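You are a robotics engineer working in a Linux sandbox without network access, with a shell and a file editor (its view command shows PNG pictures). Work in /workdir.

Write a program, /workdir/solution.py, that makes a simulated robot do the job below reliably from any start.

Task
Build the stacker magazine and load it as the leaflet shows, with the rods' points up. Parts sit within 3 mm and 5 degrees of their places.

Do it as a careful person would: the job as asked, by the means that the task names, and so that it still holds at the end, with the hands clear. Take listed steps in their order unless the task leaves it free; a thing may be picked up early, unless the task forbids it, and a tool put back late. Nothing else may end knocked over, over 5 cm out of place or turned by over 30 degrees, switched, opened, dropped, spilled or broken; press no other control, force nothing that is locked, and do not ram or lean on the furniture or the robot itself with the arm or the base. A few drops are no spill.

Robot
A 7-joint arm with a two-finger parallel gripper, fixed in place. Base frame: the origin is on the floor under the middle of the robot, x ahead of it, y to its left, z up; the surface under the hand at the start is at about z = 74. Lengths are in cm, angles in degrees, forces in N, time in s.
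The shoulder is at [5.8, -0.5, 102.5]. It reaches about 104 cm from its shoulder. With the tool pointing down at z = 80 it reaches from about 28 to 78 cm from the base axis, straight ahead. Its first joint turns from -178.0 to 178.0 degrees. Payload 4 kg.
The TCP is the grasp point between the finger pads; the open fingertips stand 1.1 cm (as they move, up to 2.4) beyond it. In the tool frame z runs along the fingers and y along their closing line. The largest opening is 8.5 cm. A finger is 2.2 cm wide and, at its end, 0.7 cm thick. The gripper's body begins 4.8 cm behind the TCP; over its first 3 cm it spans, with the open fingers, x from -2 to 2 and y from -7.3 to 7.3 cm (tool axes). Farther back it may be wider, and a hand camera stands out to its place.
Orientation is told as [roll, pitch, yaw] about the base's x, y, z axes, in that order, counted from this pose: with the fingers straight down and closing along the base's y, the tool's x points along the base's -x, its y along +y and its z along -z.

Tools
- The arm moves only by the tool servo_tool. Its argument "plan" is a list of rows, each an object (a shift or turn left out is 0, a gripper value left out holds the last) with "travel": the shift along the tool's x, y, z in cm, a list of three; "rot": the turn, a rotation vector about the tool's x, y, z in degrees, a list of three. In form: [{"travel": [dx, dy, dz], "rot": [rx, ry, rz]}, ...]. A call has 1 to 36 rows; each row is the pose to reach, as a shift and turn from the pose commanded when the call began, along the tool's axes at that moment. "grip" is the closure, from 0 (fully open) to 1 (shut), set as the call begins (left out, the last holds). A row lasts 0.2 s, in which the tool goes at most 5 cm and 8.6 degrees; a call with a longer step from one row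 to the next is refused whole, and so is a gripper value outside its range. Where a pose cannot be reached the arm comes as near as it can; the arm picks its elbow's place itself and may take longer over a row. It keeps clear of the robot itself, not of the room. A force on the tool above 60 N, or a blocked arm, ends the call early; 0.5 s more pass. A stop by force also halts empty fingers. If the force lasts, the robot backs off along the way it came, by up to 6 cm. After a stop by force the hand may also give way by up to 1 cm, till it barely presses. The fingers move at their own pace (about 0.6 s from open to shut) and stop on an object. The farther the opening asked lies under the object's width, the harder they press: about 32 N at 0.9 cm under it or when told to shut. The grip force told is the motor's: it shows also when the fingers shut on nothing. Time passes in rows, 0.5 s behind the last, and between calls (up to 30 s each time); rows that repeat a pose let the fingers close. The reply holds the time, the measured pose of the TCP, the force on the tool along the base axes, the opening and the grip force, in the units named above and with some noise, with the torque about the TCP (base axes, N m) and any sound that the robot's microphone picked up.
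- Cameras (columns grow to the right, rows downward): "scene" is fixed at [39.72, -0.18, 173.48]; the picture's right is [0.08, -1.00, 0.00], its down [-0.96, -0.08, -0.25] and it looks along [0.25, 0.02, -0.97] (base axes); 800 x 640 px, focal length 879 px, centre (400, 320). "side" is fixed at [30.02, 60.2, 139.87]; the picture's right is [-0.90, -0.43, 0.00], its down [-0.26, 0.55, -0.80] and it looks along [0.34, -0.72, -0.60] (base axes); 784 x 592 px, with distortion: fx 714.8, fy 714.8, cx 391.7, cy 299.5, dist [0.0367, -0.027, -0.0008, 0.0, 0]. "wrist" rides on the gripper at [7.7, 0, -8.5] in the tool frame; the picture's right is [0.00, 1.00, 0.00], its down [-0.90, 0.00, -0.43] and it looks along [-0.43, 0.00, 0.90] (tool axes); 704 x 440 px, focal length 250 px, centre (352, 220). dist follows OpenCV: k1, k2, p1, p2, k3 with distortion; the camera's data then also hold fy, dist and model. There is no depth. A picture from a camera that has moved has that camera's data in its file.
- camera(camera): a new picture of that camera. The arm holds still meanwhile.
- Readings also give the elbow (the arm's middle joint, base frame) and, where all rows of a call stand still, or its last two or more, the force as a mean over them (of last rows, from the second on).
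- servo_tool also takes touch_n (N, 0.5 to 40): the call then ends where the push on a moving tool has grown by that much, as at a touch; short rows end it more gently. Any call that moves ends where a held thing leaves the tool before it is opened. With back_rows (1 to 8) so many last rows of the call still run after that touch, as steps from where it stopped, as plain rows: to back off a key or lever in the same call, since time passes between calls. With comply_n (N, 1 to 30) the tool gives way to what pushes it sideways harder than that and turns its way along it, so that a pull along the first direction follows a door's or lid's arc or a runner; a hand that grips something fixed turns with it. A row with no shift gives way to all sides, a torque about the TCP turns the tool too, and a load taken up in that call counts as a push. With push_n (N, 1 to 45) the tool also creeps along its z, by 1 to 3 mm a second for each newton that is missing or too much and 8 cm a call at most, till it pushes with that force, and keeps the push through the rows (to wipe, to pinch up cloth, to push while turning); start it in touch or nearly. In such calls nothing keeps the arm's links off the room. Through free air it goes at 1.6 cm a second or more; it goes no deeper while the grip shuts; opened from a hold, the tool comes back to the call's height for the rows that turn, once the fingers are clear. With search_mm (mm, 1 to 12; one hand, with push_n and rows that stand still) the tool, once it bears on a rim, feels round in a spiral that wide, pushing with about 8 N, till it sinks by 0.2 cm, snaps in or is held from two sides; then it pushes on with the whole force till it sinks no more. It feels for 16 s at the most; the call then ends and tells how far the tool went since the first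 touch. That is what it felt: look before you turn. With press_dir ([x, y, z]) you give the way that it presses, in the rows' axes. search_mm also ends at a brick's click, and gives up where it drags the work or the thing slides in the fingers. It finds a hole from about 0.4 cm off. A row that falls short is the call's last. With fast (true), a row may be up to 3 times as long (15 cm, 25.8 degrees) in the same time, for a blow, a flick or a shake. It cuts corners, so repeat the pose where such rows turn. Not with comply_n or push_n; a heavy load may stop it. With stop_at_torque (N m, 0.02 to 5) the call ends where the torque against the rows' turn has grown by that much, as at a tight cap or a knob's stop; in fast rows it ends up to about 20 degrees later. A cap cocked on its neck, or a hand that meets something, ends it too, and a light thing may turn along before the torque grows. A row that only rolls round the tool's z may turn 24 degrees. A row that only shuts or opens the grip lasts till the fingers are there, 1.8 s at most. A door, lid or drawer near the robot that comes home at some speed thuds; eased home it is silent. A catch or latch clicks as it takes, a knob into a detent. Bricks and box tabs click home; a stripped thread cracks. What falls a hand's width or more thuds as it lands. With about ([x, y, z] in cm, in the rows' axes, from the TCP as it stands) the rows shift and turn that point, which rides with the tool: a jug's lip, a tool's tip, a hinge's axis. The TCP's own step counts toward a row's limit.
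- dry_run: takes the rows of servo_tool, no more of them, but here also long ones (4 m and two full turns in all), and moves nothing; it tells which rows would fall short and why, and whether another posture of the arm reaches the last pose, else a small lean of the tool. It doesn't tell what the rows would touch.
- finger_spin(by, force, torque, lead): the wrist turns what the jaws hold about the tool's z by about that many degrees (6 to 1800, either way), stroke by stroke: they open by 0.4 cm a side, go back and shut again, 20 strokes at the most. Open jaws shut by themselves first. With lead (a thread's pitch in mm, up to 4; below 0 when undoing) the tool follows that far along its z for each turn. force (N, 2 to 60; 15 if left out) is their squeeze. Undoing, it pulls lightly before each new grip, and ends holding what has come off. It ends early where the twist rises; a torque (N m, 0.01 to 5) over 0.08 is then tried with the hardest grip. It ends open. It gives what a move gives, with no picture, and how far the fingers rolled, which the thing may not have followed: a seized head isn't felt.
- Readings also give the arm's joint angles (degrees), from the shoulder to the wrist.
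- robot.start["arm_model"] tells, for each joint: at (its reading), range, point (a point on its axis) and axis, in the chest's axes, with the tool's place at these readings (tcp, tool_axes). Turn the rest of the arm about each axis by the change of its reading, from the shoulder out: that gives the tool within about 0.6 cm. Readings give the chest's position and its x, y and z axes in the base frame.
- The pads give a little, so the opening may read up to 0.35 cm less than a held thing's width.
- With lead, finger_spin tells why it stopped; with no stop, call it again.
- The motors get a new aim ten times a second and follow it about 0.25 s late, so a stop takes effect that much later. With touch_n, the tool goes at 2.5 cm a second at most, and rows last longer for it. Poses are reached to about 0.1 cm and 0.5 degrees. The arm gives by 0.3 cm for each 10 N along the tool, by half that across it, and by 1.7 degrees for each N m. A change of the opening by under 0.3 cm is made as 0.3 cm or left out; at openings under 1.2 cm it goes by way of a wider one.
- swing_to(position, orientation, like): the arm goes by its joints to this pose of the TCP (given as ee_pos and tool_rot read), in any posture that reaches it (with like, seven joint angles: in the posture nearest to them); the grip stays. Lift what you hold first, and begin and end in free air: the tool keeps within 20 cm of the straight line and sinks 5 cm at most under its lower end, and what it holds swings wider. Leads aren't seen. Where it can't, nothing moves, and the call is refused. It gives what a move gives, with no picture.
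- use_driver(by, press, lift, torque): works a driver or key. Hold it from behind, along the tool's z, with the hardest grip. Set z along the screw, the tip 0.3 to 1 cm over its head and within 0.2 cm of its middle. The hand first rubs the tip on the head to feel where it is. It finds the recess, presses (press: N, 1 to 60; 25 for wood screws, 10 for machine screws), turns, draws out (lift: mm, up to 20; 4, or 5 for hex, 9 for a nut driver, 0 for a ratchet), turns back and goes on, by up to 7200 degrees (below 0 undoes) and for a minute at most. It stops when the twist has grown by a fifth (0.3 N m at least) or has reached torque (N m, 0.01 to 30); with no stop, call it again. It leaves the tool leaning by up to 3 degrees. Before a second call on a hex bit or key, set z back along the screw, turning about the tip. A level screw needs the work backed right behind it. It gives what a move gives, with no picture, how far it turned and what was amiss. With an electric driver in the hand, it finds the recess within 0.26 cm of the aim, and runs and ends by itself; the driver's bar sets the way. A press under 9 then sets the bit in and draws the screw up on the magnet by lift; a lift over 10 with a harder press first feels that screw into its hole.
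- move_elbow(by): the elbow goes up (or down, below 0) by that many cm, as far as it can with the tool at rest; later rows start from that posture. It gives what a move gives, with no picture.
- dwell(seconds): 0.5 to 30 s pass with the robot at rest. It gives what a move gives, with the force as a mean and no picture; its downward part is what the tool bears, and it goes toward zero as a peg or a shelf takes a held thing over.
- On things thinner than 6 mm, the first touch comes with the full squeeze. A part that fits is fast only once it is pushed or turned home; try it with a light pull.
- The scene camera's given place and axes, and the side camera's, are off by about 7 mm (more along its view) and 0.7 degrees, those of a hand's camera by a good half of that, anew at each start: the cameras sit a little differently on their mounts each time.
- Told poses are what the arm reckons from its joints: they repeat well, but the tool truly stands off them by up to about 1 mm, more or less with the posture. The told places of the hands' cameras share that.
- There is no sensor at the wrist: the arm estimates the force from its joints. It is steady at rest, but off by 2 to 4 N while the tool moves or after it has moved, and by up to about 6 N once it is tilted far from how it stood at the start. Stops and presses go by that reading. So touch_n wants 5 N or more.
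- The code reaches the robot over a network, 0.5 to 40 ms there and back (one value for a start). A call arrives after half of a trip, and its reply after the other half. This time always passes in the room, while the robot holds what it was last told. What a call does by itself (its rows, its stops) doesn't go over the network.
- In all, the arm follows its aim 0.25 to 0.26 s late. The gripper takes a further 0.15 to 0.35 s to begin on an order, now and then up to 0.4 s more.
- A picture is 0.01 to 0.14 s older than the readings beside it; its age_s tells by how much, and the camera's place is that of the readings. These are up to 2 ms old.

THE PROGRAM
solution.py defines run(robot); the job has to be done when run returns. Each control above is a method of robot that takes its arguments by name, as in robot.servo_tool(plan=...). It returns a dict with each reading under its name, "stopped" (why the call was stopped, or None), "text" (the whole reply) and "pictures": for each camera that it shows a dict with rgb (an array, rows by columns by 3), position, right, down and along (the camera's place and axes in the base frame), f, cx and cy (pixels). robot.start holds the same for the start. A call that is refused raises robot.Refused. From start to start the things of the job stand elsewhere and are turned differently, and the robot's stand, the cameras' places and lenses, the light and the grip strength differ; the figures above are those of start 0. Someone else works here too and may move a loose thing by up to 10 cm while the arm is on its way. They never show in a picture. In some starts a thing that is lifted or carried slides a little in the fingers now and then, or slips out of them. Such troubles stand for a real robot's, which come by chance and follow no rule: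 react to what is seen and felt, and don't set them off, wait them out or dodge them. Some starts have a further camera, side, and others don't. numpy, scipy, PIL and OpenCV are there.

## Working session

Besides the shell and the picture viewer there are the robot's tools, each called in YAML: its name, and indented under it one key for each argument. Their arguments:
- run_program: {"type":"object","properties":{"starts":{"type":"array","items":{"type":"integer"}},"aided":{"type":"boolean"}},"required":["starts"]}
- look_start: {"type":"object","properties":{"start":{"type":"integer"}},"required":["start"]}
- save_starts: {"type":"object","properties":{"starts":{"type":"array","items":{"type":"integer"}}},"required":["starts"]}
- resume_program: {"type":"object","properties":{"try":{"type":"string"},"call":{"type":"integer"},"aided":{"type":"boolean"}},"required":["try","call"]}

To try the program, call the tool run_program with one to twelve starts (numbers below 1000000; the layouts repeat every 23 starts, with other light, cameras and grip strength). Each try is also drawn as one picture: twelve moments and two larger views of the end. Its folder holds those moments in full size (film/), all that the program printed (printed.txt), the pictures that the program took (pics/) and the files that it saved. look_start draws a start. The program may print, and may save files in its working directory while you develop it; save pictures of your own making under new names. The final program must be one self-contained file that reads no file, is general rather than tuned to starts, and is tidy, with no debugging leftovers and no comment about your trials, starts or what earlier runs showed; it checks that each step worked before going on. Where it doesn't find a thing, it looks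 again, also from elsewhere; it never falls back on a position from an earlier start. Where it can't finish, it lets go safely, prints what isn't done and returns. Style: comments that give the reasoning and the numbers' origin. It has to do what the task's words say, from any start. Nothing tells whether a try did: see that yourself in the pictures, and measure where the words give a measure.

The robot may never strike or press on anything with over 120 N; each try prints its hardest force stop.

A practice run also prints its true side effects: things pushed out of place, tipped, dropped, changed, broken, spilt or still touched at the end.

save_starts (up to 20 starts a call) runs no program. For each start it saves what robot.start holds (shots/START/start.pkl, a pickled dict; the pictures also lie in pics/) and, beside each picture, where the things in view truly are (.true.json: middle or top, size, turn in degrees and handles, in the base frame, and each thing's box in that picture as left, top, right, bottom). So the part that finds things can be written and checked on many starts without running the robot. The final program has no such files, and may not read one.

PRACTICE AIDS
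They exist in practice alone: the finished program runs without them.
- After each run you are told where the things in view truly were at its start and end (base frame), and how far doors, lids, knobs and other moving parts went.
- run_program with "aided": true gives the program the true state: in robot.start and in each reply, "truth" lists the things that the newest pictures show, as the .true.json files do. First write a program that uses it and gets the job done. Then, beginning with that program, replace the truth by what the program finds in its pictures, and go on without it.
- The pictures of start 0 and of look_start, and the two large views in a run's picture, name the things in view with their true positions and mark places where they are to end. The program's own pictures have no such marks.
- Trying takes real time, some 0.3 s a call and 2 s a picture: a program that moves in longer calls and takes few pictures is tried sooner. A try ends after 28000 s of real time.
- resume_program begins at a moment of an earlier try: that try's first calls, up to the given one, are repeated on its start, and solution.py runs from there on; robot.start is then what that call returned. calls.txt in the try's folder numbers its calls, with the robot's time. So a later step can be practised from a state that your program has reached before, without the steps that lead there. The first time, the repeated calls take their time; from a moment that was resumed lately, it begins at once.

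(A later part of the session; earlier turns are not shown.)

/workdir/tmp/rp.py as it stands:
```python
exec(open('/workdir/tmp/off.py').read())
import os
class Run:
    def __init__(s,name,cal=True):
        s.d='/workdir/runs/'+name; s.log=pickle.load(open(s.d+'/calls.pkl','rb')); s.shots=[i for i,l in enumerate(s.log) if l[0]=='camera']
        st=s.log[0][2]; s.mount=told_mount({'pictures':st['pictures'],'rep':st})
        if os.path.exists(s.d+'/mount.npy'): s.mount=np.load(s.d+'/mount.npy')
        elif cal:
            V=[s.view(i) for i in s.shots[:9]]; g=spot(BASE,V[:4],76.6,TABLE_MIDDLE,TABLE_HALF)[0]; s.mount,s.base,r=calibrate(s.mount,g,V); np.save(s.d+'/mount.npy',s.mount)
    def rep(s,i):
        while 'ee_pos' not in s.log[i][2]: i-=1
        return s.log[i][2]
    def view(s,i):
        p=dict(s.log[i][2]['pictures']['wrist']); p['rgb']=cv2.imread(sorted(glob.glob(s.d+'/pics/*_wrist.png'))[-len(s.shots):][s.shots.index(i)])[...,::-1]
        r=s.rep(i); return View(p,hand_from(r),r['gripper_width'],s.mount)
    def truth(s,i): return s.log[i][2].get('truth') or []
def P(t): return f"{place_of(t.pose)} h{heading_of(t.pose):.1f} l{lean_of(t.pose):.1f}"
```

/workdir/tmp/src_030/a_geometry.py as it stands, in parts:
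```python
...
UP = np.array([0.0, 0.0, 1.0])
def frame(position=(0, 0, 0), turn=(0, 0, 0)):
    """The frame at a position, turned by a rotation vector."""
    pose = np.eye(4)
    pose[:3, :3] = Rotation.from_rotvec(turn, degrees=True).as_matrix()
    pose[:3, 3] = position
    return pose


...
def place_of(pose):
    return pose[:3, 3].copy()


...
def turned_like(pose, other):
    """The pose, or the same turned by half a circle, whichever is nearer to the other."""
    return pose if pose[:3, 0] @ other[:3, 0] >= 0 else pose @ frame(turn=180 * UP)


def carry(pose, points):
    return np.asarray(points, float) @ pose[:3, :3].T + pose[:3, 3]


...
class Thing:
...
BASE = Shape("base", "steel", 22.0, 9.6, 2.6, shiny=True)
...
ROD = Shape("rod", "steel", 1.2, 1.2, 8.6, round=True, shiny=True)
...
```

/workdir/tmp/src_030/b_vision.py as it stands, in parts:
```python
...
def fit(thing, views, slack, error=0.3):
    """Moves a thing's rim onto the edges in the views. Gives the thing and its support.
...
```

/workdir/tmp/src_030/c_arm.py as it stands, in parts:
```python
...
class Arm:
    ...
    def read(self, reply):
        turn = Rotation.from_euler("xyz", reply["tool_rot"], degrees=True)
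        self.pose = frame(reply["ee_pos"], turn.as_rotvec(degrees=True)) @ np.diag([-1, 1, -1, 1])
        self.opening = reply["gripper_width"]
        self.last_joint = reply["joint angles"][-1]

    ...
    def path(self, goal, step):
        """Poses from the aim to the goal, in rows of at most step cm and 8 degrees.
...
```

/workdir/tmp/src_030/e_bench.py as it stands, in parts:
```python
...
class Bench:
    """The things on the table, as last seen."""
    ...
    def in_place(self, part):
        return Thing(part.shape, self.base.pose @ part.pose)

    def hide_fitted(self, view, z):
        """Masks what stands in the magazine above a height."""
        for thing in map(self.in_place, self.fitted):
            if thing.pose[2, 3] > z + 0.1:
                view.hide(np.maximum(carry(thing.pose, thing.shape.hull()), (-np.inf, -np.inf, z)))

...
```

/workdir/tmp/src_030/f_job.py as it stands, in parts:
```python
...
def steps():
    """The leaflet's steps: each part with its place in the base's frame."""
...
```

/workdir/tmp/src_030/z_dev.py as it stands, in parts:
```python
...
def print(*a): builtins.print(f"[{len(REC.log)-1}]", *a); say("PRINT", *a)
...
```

```bash
cd /workdir; cat tmp/off.py; cat > tmp/t_seat.py <<'E'
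exec(open('/workdir/tmp/rp.py').read())
import re,sys
for d in sorted(sum([glob.glob('/workdir/runs/'+p+'*') for p in sys.argv[1:]],[])):
    if not os.path.exists(d+'/mount.npy'): continue
    R=Run(os.path.basename(d)); base=None; out=[]; b=Bench(); todo=list(steps()); k=0
    for line in open(d+'/log.txt'):
        m=re.match(r'\[\s*(\d+)\s+\d+\] (.*)',line)
        if not m: continue
        i,rest=int(m.group(1)),m.group(2)
        q=re.match(r'refresh base@\[(.*?)\]h(-?\d+)',rest)
        if q: base=frame([float(x) for x in q.group(1).split()],float(q.group(2))*UP); bi=i
        if rest.startswith('is_seated') and '-> True' in rest:
            part=todo[k]; k+=1; b.base=Thing(BASE,base)
            if part.shape is not ROD and R.log[i][0]=='camera':
                v=R.view(i); place=b.in_place(part).pose; b.hide_fitted(v,place[2,3])
                f,s=fit(Thing(part.shape,place),[v],(0.3,0.3,0.5,0,0,0),0.25)
                off=place_of(inv(place)@f.pose)
                T=R.truth(i); tb=[t for t in T if 'base' in t['name']]; tp=[t for t in T if t['name'].endswith(part.shape.name.split()[-1])]
                tr=''
                if tb and tp:
                    B=turned_like(frame(tb[0]['centre'],tb[0]['yaw']*UP),base); t=min(tp,key=lambda t:norm(np.array(t['centre'])-place_of(place)+UP*part.shape.height/2))
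                    e=carry(inv(B),t['centre'])-place_of(part.pose); tr=f'T({e[0]:+.2f},{e[1]:+.2f})'
                out.append(f"{part.shape.name[:2]}({off[0]:+.2f},{off[1]:+.2f},{off[2]:+.1f}){tr}")
            b.fitted.append(part)
    print(os.path.basename(d),' '.join(out))
E
python tmp/t_seat.py 024 029 2>&1 | cut -c1-330
```

```text
import sys,pickle,glob,json,time,numpy as np,cv2
np.set_printoptions(suppress=True,precision=2,linewidth=170)
src=''.join(open(f).read() for f in sorted(glob.glob('/workdir/src/[a-f]_*.py')))
import types
S=types.ModuleType('S'); sys.modules['S']=S; exec(compile(src,'S','exec'),S.__dict__)
globals().update({k:v for k,v in S.__dict__.items() if not k.startswith('__')})
def hand_from(rep):
    p=frame(rep['ee_pos']); p[:3,:3]=Rotation.from_euler('xyz',rep['tool_rot'],degrees=True).as_matrix()@np.diag([-1,1,-1]); return p
def told_mount(l):
    p=l['pictures']['wrist']; c=frame(p['position']); c[:3,:3]=np.transpose([p[a] for a in('right','down','along')]); return inv(hand_from(l['rep']))@c
def views_of(log,mount=None):
    log=[l for l in log if 'wrist' in l['pictures']]
    if mount is None: mount=told_mount(log[0])
    return [View(l['pictures']['wrist'],hand_from(l['rep']),l['rep']['gripper_width'],mount) for l in log]
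def draw(view,things,sc=2,mask=False):
    im=view.rgb[...,::-1].copy()
    if mask: im[...,2]+=60*(1-view.clear)
    im=cv2.resize(np.clip(im,0,255).astype('u1'),None,fx=sc,fy=sc,interpolation=cv2.INTER_CUBIC)
    for t in things:
        for u in view.pixels(carry(t.pose,view.rim(t)[0])):
            if abs(u).max()<2000: cv2.circle(im,tuple(np.round((u+.5)*sc-.5).astype(int)),1,(255,0,255),-1)
    return im
024_start0 li(+0.02,+0.04,-0.1)T(-0.10,+0.00) sl(+0.05,+0.08,+0.0)T(-0.10,+0.00) sl(+0.10,+0.02,+0.0)T(+0.10,+0.00) sp(-0.06,-0.00,-0.1)T(-0.00,+0.04) sp(+0.01,+0.05,-0.1)T(+0.01,+0.06) sl(+0.01,+0.05,+0.0)T(+0.10,+0.13) sl(-0.01,-0.01,-0.0)T(+0.01,+0.06)
024_start17 li(-0.04,+0.01,-0.0)T(-0.10,+0.00) sl(-0.15,+0.06,+0.2)T(-0.10,+0.00) sl(-0.11,+0.04,+0.2)T(+0.00,+0.00) sp(+0.06,+0.08,-0.0)T(+0.10,+0.00) sp(+0.02,+0.02,-0.0)T(+0.00,+0.10) sl(-0.02,+0.06,-0.0)T(-0.10,+0.00)
024_start19 li(+0.03,-0.02,-0.1)T(+0.00,+0.00) sl(+0.03,+0.09,+0.1)T(+0.00,+0.10) sl(+0.09,-0.00,-0.0)T(+0.10,+0.00) sp(-0.04,-0.03,+0.0)T(+0.00,+0.00)
024_start22 li(+0.00,+0.04,-0.1)T(+0.00,+0.00) sl(-0.16,-0.02,+0.0)T(-0.10,+0.00) sl(-0.09,+0.08,+0.1)T(+0.00,+0.00) sp(-0.13,+0.06,-0.1)T(+0.00,+0.00) sp(-0.12,+0.05,-0.1)T(+0.00,+0.00) sl(-0.07,+0.06,-0.0)T(+0.00,+0.10) sl(-0.10,-0.16,-0.0)T(+0.00,-0.10)
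029_start299 li(+0.03,-0.02,-0.1)T(+0.00,+0.00) sl(-0.15,+0.04,+0.2)T(+0.00,+0.00) sl(+0.11,+0.04,+0.1)T(+0.00,+0.00) sp(+0.12,+0.02,-0.2)T(+0.00,+0.00) sp(-0.02,+0.00,-0.0)T(+0.00,+0.00) sl(-0.04,+0.02,+0.0)T(+0.00,+0.00) sl(-0.01,+0.02,+0.1)T(-0.10,+0.00)
029_start300 li(-0.05,-0.00,-0.1)T(-0.10,+0.00) sl(-0.13,+0.05,+0.1)T(+0.00,+0.00) sl(+0.00,+0.03,+0.1)T(+0.00,+0.10) sp(+0.03,+0.01,-0.0)T(+0.00,+0.00) sp(-0.04,+0.02,-0.1)T(-0.10,+0.00) sl(-0.01,+0.06,-0.0)T(+0.00,+0.00) sl(+0.00,+0.07,-0.0)T(+0.00,+0.00)
029_start301 li(-0.03,-0.00,-0.1)T(+0.00,+0.00) sl(-0.12,+0.07,+0.1)T(-0.10,+0.10) sl(-0.16,+0.05,+0.2)T(-0.10,+0.00) sp(-0.07,+0.08,+0.0)T(+0.00,+0.10) sp(+0.02,+0.10,-0.1)T(-0.00,+0.10) sl(-0.09,+0.00,+0.0)T(-0.10,+0.00) sl(-0.01,+0.12,+0.0)T(-0.00,+0.10)
029_start304 li(-0.04,-0.00,-0.1)T(-0.10,+0.00) sl(-0.11,+0.01,-0.0)T(+0.00,+0.00) sl(-0.03,-0.00,+0.1)T(+0.00,+0.00) sp(+0.01,+0.02,-0.1)T(-0.10,+0.00) sp(+0.06,-0.04,-0.1)T(+0.00,+0.00) sl(-0.10,+0.03,-0.0)T(-0.10,+0.00) sl(-0.05,+0.00,-0.1)T(+0.00,+0.00)
029_start308 li(-0.01,+0.04,-0.0)T(+0.00,+0.00) sl(-0.12,+0.07,+0.2)T(+0.00,+0.00) sl(-0.13,-0.03,+0.2)T(+0.00,+0.00) sp(-0.06,+0.04,+0.0)T(+0.00,+0.00) sp(+0.04,-0.00,-0.0)T(+0.00,+0.00) sl(-0.01,+0.04,-0.0)T(+0.00,+0.00) sl(-0.01,-0.01,+0.0)T(+0.00,+0.00)
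029_start310 li(-0.00,+0.01,-0.0)T(+0.00,+0.00) sl(-0.08,+0.01,+0.1)T(-0.10,+0.00) sl(-0.05,+0.14,+0.1)T(-0.00,+0.10) sp(+0.01,+0.02,-0.1)T(+0.00,+0.00) sp(+0.07,+0.03,-0.1)T(-0.00,+0.00) sl(-0.04,-0.00,-0.0)T(+0.00,+0.00) sl(+0.03,+0.06,-0.0)T(-0.00,+0.10)
029_start312 li(+0.01,+0.03,-0.1)T(+0.00,+0.00) sl(-0.20,-0.01,+0.1)T(-0.10,+0.00) sl(-0.23,+0.06,+0.1)T(-0.10,+0.00) sp(-0.01,+0.01,-0.1)T(+0.00,-0.10) sp(-0.08,-0.05,-0.1)T(-0.10,+0.00) sl(-0.02,+0.05,-0.0)T(+0.00,+0.10) sl(-0.00,+0.04,-0.0)T(+0.00,+0.10)
029_start315 li(-0.04,+0.03,-0.1)T(+0.00,+0.00) sl(-0.08,+0.07,+0.2)T(+0.00,+0.10) sl(-0.12,-0.03,+0.2)T(-0.00,+0.00) sp(+0.15,+0.03,-0.2)T(+0.10,+0.00) sp(+0.03,+0.02,-0.1)T(-0.10,+0.00) sl(-0.02,+0.04,-0.0)T(+0.00,+0.00) sl(-0.01,+0.03,+0.0)T(-0.00,+0.10)
029_start319 li(-0.01,+0.06,-0.0)T(+0.00,+0.00) sl(-0.14,-0.06,+0.1)T(-0.10,+0.00) sl(+0.01,+0.15,+0.0)T(+0.00,+0.10) sp(+0.00,+0.02,-0.1)T(-0.10,+0.00) sp(+0.02,+0.01,+0.0)T(-0.10,+0.00) sl(-0.02,+0.04,-0.1)T(+0.00,+0.00) sl(+0.02,-0.02,-0.1)T(-0.10,+0.00)
029_start320 li(-0.02,+0.03,-0.1)T(+0.00,+0.10) sl(-0.09,+0.06,+0.2)T(+0.00,+0.10) sl(+0.01,+0.00,+0.1)T(+0.00,+0.00) sp(+0.05,+0.00,-0.1)T(+0.00,+0.00) sp(-0.06,-0.07,-0.2)T(+0.00,-0.10) sl(-0.03,+0.01,+0.0)T(+0.00,+0.00) sl(-0.01,+0.08,+0.1)T(+0.00,+0.10)
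```

run_program:
  starts: [1015,1031]

```text
start 1015: the program ran to its end; ended at 561 s after 305 calls; force stops 0; side effects: none; picture: runs/033_start1015/film.png
truly, at the start (base frame, cm): guide rod middle [56.9, 29.2, 78.9], turned -77.0 degrees; guide rod middle [57.9, 24.7, 78.9], turned -77.0 degrees; guide rod middle [59.0, 20.2, 78.9], turned -77.0 degrees; guide rod middle [61.6, 30.3, 78.9], turned -77.0 degrees; guide rod middle [62.6, 25.8, 78.9], turned -77.0 degrees; guide rod middle [63.7, 21.3, 78.9], turned -77.0 degrees; lift plate middle [63.9, 4.5, 75.6], turned -96.0 degrees; sawn slug middle [53.2, 10.5, 75.0], turned -81.0 degrees; sawn slug middle [65.5, -12.8, 75.0], turned -8.0 degrees; spacer disc middle [77.5, -12.9, 75.6], turned -110.0 degrees; sawn slug middle [87.1, -20.6, 75.0], turned 134.0 degrees; sawn slug middle [65.2, -25.5, 75.0], turned 105.0 degrees; spacer disc middle [74.7, -20.7, 75.6], turned -110.0 degrees; pad rest middle [76.1, -16.8, 74.6], turned -110.0 degrees; magazine base middle [74.5, 5.0, 75.3], turned -90.0 degrees
truly, at the end (base frame, cm): guide rod middle [76.3, -0.2, 79.1], turned -90.0 degrees; guide rod middle [76.3, 5.1, 79.1], turned -119.0 degrees; guide rod middle [76.3, 10.3, 79.1], turned -119.0 degrees; guide rod middle [72.7, -0.2, 79.1], turned -104.0 degrees; guide rod middle [72.7, 5.0, 79.1], turned -151.0 degrees; guide rod middle [72.7, 10.3, 79.1], turned -134.0 degrees; lift plate middle [74.5, 5.1, 77.0], turned -90.0 degrees; sawn slug middle [74.5, 7.8, 78.4], turned -6.0 degrees; sawn slug middle [74.5, 2.5, 78.4], turned 98.0 degrees; spacer disc middle [74.6, 2.5, 79.8], turned -37.0 degrees; sawn slug middle [74.5, 2.4, 81.2], turned -121.0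 degrees; sawn slug middle [74.6, 7.7, 81.2], turned -137.0 degrees; spacer disc middle [74.6, 7.6, 79.8], turned 39.0 degrees; magazine base middle [74.5, 5.0, 75.3], turned -90.0 degrees; plate rest middle [63.9, 4.5, 74.6], turned -96.0 degrees; pad rest middle [76.2, -16.8, 74.6], turned -111.0 degrees
[304] The magazine is built and loaded.

start 1031: the program ran to its end; ended at 588 s after 331 calls; force stops 0; side effects: none; picture: runs/033_start1031/film.png
truly, at the start (base frame, cm): guide rod middle [52.1, 41.3, 78.9], turned -95.0 degrees; guide rod middle [51.6, 36.7, 78.9], turned -95.0 degrees; guide rod middle [51.2, 32.1, 78.9], turned -95.0 degrees; guide rod middle [56.8, 40.8, 78.9], turned -95.0 degrees; guide rod middle [56.4, 36.2, 78.9], turned -95.0 degrees; guide rod middle [56.0, 31.7, 78.9], turned -95.0 degrees; lift plate middle [44.3, 17.3, 75.1], turned -72.0 degrees; sawn slug middle [41.5, -0.7, 75.0], turned 1.0 degrees; sawn slug middle [56.6, -20.8, 75.0], turned 95.0 degrees; spacer disc middle [66.3, -6.4, 75.6], turned -104.0 degrees; sawn slug middle [48.0, -18.9, 75.0], turned 36.0 degrees; sawn slug middle [50.3, -7.1, 75.0], turned -135.0 degrees; spacer disc middle [64.2, -14.6, 75.6], turned -104.0 degrees; pad rest middle [65.2, -10.5, 74.6], turned -104.0 degrees; magazine base middle [59.5, 15.0, 75.3], turned -90.0 degrees; plate rest middle [47.7, 18.3, 74.6], turned -86.0 degrees
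truly, at the end (base frame, cm): guide rod middle [57.7, 20.2, 79.1], turned -120.0 degrees; guide rod middle [61.3, 15.1, 79.1], turned -90.0 degrees; guide rod middle [61.3, 20.2, 79.1], turned -120.0 degrees; guide rod middle [57.7, 9.8, 79.1], turned -135.0 degrees; guide rod middle [57.7, 15.0, 79.1], turned -150.0 degrees; guide rod middle [61.3, 9.8, 79.1], turned -105.0 degrees; lift plate middle [59.5, 15.0, 77.0], turned -90.0 degrees; sawn slug middle [59.5, 17.5, 78.4], turned 102.0 degrees; sawn slug middle [59.5, 12.4, 81.2], turned -160.0 degrees; spacer disc middle [59.6, 12.6, 79.8], turned -29.0 degrees; sawn slug middle [59.5, 17.6, 81.2], turned 157.0 degrees; sawn slug middle [59.5, 12.4, 78.4], turned -30.0 degrees; spacer disc middle [59.5, 17.7, 79.8], turned 46.0 degrees; magazine base middle [59.5, 15.0, 75.3], turned -90.0 degrees; leaflet middle [78.7, 25.0, 87.3], turned -90.0 degrees; plate rest middle [47.7, 18.3, 74.6], turned -86.0 degrees
[171] the slug slipped out of the fingers; looking again
[203] the slug slipped out of the fingers; looking again
[330] The magazine is built and loaded.
```

```bash
cd /workdir; for s in 1015 1019 1031; do echo == $s; cat runs/030_start$s/printed.txt; ls runs/030_start$s/pics | wc -l; done; ls runs/030_start1015/pics | tail -50 | tr '\n' ' '; awk '{print $1":"$2":"substr($4,1,1)}' runs/030_start1015/calls.txt | tail -150 | tr '\n' ' '
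```

```text
== 1015
the rod slipped out of the fingers; looking again
the rod slipped out of the fingers; looking again
the slug slipped out of the fingers; looking again
the spacer disc slipped out of the fingers; looking again
The magazine is built and loaded.
156
== 1019
the fingers did not shut on the slug; looking again
The magazine is built and loaded.
132
== 1031
the rod is not where it was; looking again
the rod is not where it was; looking again
the slug slipped out of the fingers; looking again
the slug slipped out of the fingers; looking again
the fingers did not shut on the slug; looking again
The magazine is built and loaded.
178
304_wrist.json 304_wrist.png 310_wrist.json 310_wrist.png 314_wrist.json 314_wrist.png 317_wrist.json 317_wrist.png 325_wrist.json 325_wrist.png 331_wrist.json 331_wrist.png 335_wrist.json 335_wrist.png 337_wrist.json 337_wrist.png 344_wrist.json 344_wrist.png 350_wrist.json 350_wrist.png 353_wrist.json 353_wrist.png 355_wrist.json 355_wrist.png 357_wrist.json 357_wrist.png 359_wrist.json 359_wrist.png 362_wrist.json 362_wrist.png 365_wrist.json 365_wrist.png 367_wrist.json 367_wrist.png 370_wrist.json 370_wrist.png 373_wrist.json 373_wrist.png 380_wrist.json 380_wrist.png 387_wrist.json 387_wrist.png 390_wrist.json 390_wrist.png 393_wrist.json 393_wrist.png 400_wrist.json 400_wrist.png 406_wrist.json 406_wrist.png 212:396.9:c 213:398.2:s 214:400.1:s 215:401.8:s 216:403.5:s 217:405.2:s 218:408.1:s 219:408.2:c 220:409.5:s 221:416.1:s 222:417.2:s 223:418.8:s 224:419.9:s 225:419.9:c 226:421.3:s 227:425.4:s 228:425.4:c 229:429.0:s 230:429.0:c 231:430.3:s 232:432.2:s 233:433.9:s 234:435.6:s 235:437.0:s 236:438.4:s 237:441.3:s 238:441.4:c 239:443.3:s 240:443.4:c 241:445.4:s 242:445.4:c 243:447.4:s 244:447.4:c 245:453.0:s 246:453.0:c 247:455.8:s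 248:455.8:c 249:461.0:s 250:462.5:s 251:462.6:c 252:464.1:s 253:468.1:s 254:468.2:c 255:471.8:s 256:471.8:c 257:473.1:s 258:475.0:s 259:476.7:s 260:478.2:s 261:479.9:s 262:483.6:s 263:483.6:c 264:485.2:s 265:491.9:s 266:493.1:s 267:494.6:s 268:495.8:s 269:495.8:c 270:497.1:s 271:501.9:s 272:502.9:s 273:502.9:c 274:506.5:s 275:506.5:c 276:507.7:s 277:509.3:s 278:511.1:s 279:512.9:s 280:514.5:s 281:519.2:s 282:519.9:s 283:520.0:c 284:521.3:s 285:526.2:s 286:527.4:s 287:528.7:s 288:529.9:s 289:529.9:c 290:531.1:s 291:534.3:s 292:534.4:c 293:537.9:s 294:538.0:c 295:539.2:s 296:540.7:s 297:542.8:s 298:544.5:s 299:546.1:s 300:549.1:s 301:549.1:c 302:550.8:s 303:556.0:s 304:557.9:s 305:559.2:s 306:562.1:s 307:562.2:c 308:564.2:s 309:564.2:c 310:566.2:s 311:566.2:c 312:568.2:s 313:568.2:c 314:574.9:s 315:574.9:c 316:579.5:s 317:581.1:s 318:581.1:c 319:582.4:s 320:585.1:s 321:585.2:c 322:588.8:s 323:588.8:c 324:590.6:s 325:592.2:s 326:592.2:c 327:595.8:s 328:595.8:c 329:597.1:s 330:599.0:s 331:600.9:s 332:602.6:s 333:604.8:s 334:608.6:s 335:608.6:c 336:610.0:s 337:611.1:s 338:615.5:s 339:616.6:s 340:618.0:s 341:619.1:s 342:619.1:c 343:620.3:s 344:624.8:s 345:624.8:c 346:628.2:s 347:628.3:c 348:629.5:s 349:631.4:s 350:633.6:s 351:635.1:s 352:636.8:s 353:640.5:s 354:640.5:c 355:642.0:s 356:646.2:s 357:647.3:s 358:648.7:s 359:649.8:s 360:649.9:c 361:651.4:s 
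```

```bash
cd /workdir; cat > tmp/mont.py <<'E'
import sys,glob,cv2,numpy as np
d='/workdir/runs/'+sys.argv[1]; calls=[int(l.split()[0]) for l in open(d+'/calls.txt') if l.split()[3].startswith('camera')]
pics=sorted(glob.glob(d+'/pics/*_wrist.png'))[-len(calls):]
want=[int(x) for x in sys.argv[2:]]; ims=[]
for c in want:
    im=cv2.imread(pics[calls.index(c)]); cv2.putText(im,str(c),(5,25),0,0.8,(0,255,255),2); ims.append(im)
while len(ims)%2: ims.append(0*ims[0])
cv2.imwrite('/workdir/tmp/m.png',np.vstack([np.hstack(ims[i:i+2]) for i in range(0,len(ims),2)]))
E
python tmp/mont.py 030_start1015 301 315 318 335 342 345; awk '{print $1":"$2":"substr($4,1,1)}' runs/030_start1031/calls.txt | head -150 | tr '\n' ' '
```

```text
1:3.4:s 2:3.4:c 3:5.4:s 4:5.5:c 5:7.5:s 6:7.5:c 7:9.6:s 8:9.7:c 9:12.8:s 10:12.9:c 11:14.4:s 12:14.5:c 13:18.2:s 14:18.3:c 15:20.2:s 16:20.3:c 17:24.1:s 18:24.1:c 19:27.1:s 20:28.6:s 21:32.2:s 22:34.8:s 23:35.9:s 24:44.1:s 25:45.4:s 26:47.9:s 27:47.9:c 28:49.1:s 29:51.9:s 30:53.0:s 31:54.7:s 32:56.5:s 33:58.3:s 34:58.3:c 35:59.5:s 36:67.3:s 37:70.9:s 38:72.0:s 39:73.3:s 40:74.5:s 41:75.6:s 42:77.2:s 43:79.7:s 44:80.8:s 45:82.3:s 46:84.6:s 47:84.7:c 48:85.9:s 49:88.6:s 50:89.7:s 51:91.5:s 52:93.3:s 53:95.4:s 54:95.5:c 55:96.7:s 56:104.5:s 57:107.0:s 58:109.4:s 59:110.5:s 60:111.9:s 61:113.6:s 62:114.7:s 63:116.3:s 64:119.1:s 65:120.2:s 66:121.7:s 67:124.1:s 68:124.1:c 69:125.3:s 70:128.0:s 71:129.4:s 72:131.1:s 73:132.9:s 74:134.8:s 75:134.9:c 76:136.1:s 77:143.9:s 78:147.4:s 79:149.0:s 80:150.3:s 81:152.3:s 82:153.4:s 83:154.9:s 84:157.5:s 85:158.7:s 86:160.0:s 87:162.9:s 88:162.9:c 89:164.1:s 90:166.8:s 91:168.0:s 92:169.7:s 93:171.5:s 94:173.5:s 95:173.5:c 96:174.8:s 97:182.6:s 98:186.1:s 99:187.7:s 100:189.0:s 101:190.1:s 102:191.3:s 103:192.8:s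 104:195.2:s 105:196.4:s 106:197.8:s 107:200.0:s 108:200.1:c 109:201.3:s 110:204.0:s 111:205.2:s 112:206.9:s 113:208.7:s 114:211.1:s 115:211.1:c 116:212.4:s 117:220.2:s 118:223.8:s 119:224.9:s 120:226.2:s 121:227.8:s 122:228.9:s 123:230.4:s 124:233.0:s 125:234.2:s 126:235.7:s 127:238.1:s 128:238.1:c 129:240.8:s 130:240.8:c 131:242.8:s 132:242.8:c 133:244.8:s 134:244.8:c 135:246.8:s 136:246.8:c 137:254.9:s 138:256.1:s 139:257.6:s 140:260.3:s 141:261.5:s 142:263.0:s 143:265.6:s 144:265.6:c 145:270.3:s 146:270.4:c 147:272.3:s 148:272.4:c 149:274.4:s 150:274.4:c 
```

View /workdir/tmp/m.png

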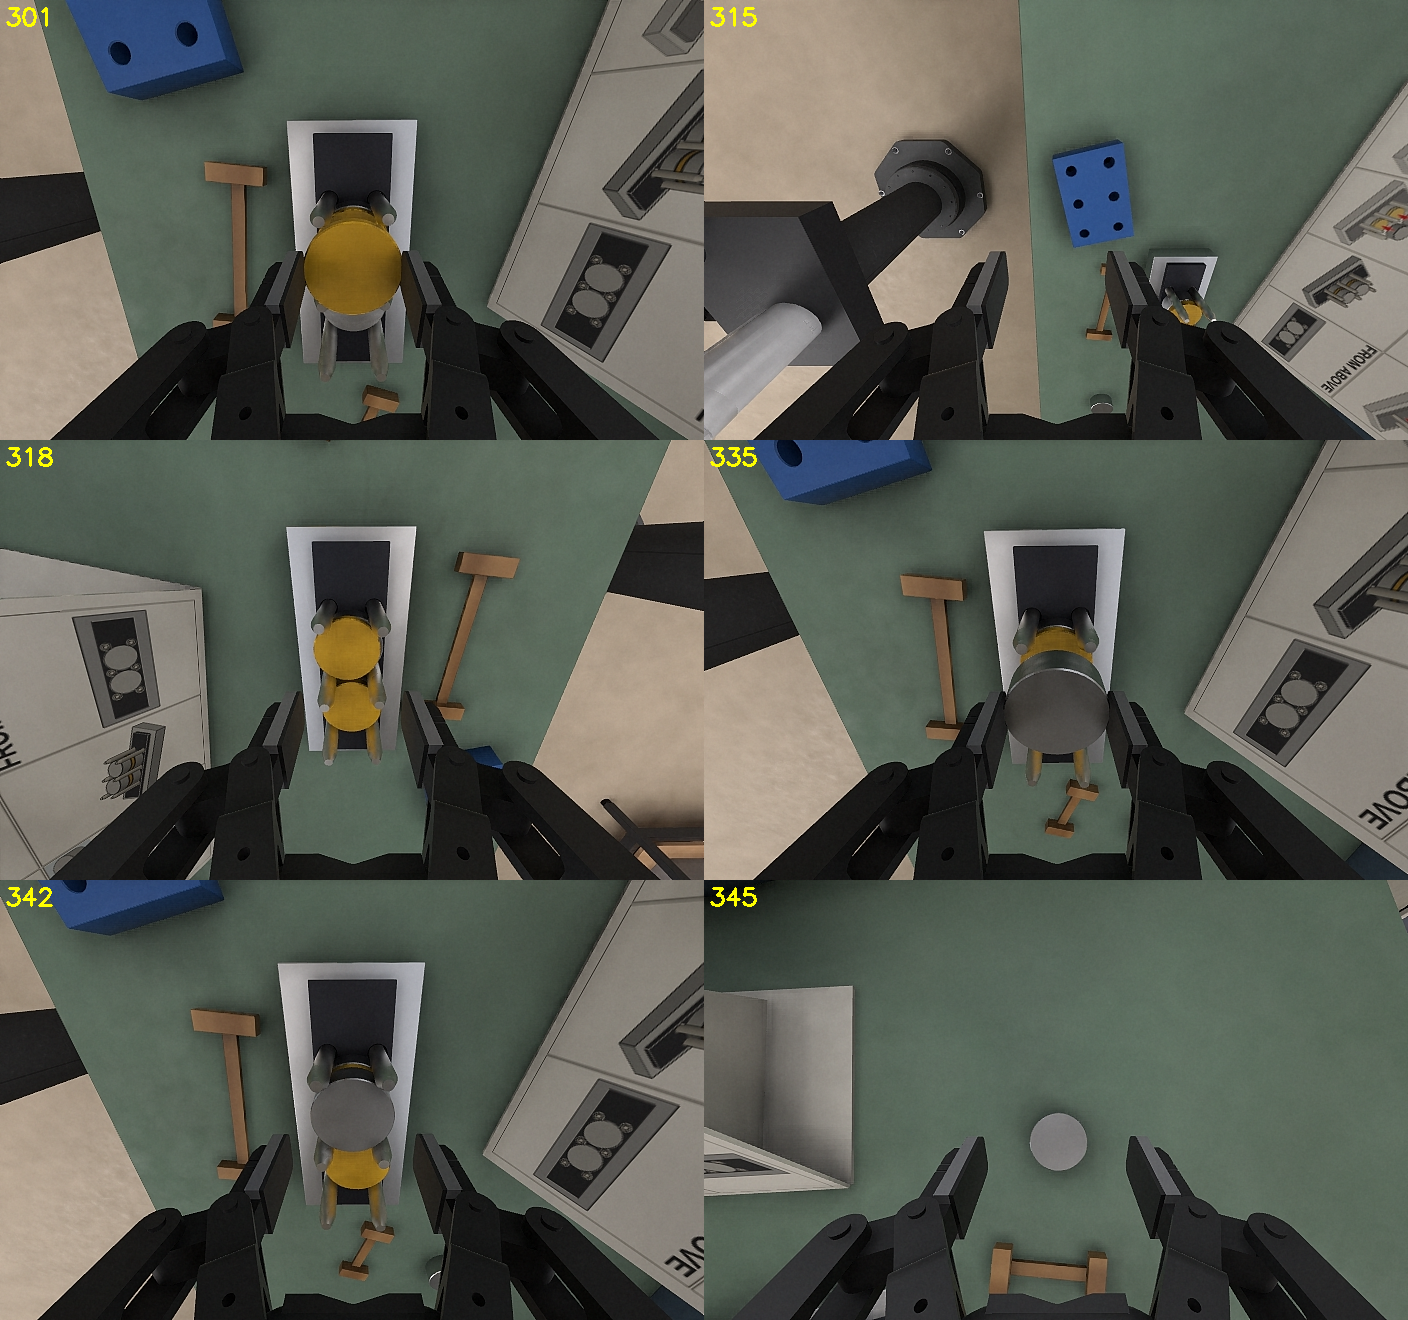

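```bash
cd /workdir; awk '{print $1":"$2":"substr($4,1,1)}' runs/030_start1031/calls.txt | sed -n 150,185p | tr '\n' ' '; python tmp/mont.py 030_start1031 108 128 144 $(awk '$1>152 && $4 ~ /camera/ {print $1}' runs/030_start1031/calls.txt | head -1)
```

```text
150:274.4:c 151:276.4:s 152:276.4:c 153:284.7:s 154:286.1:s 155:287.6:s 156:290.3:s 157:291.5:s 158:292.8:s 159:295.3:s 160:295.4:c 161:296.5:s 162:299.3:s 163:300.4:s 164:302.1:s 165:304.0:s 166:306.3:s 167:306.4:c 168:307.6:s 169:315.4:s 170:319.0:s 171:320.5:s 172:321.9:s 173:323.2:s 174:324.4:s 175:325.9:s 176:328.5:s 177:329.6:s 178:332.0:s 179:336.5:s 180:336.6:c 181:340.2:s 182:340.2:c 183:341.5:s 184:343.0:s 185:344.6:s 
```

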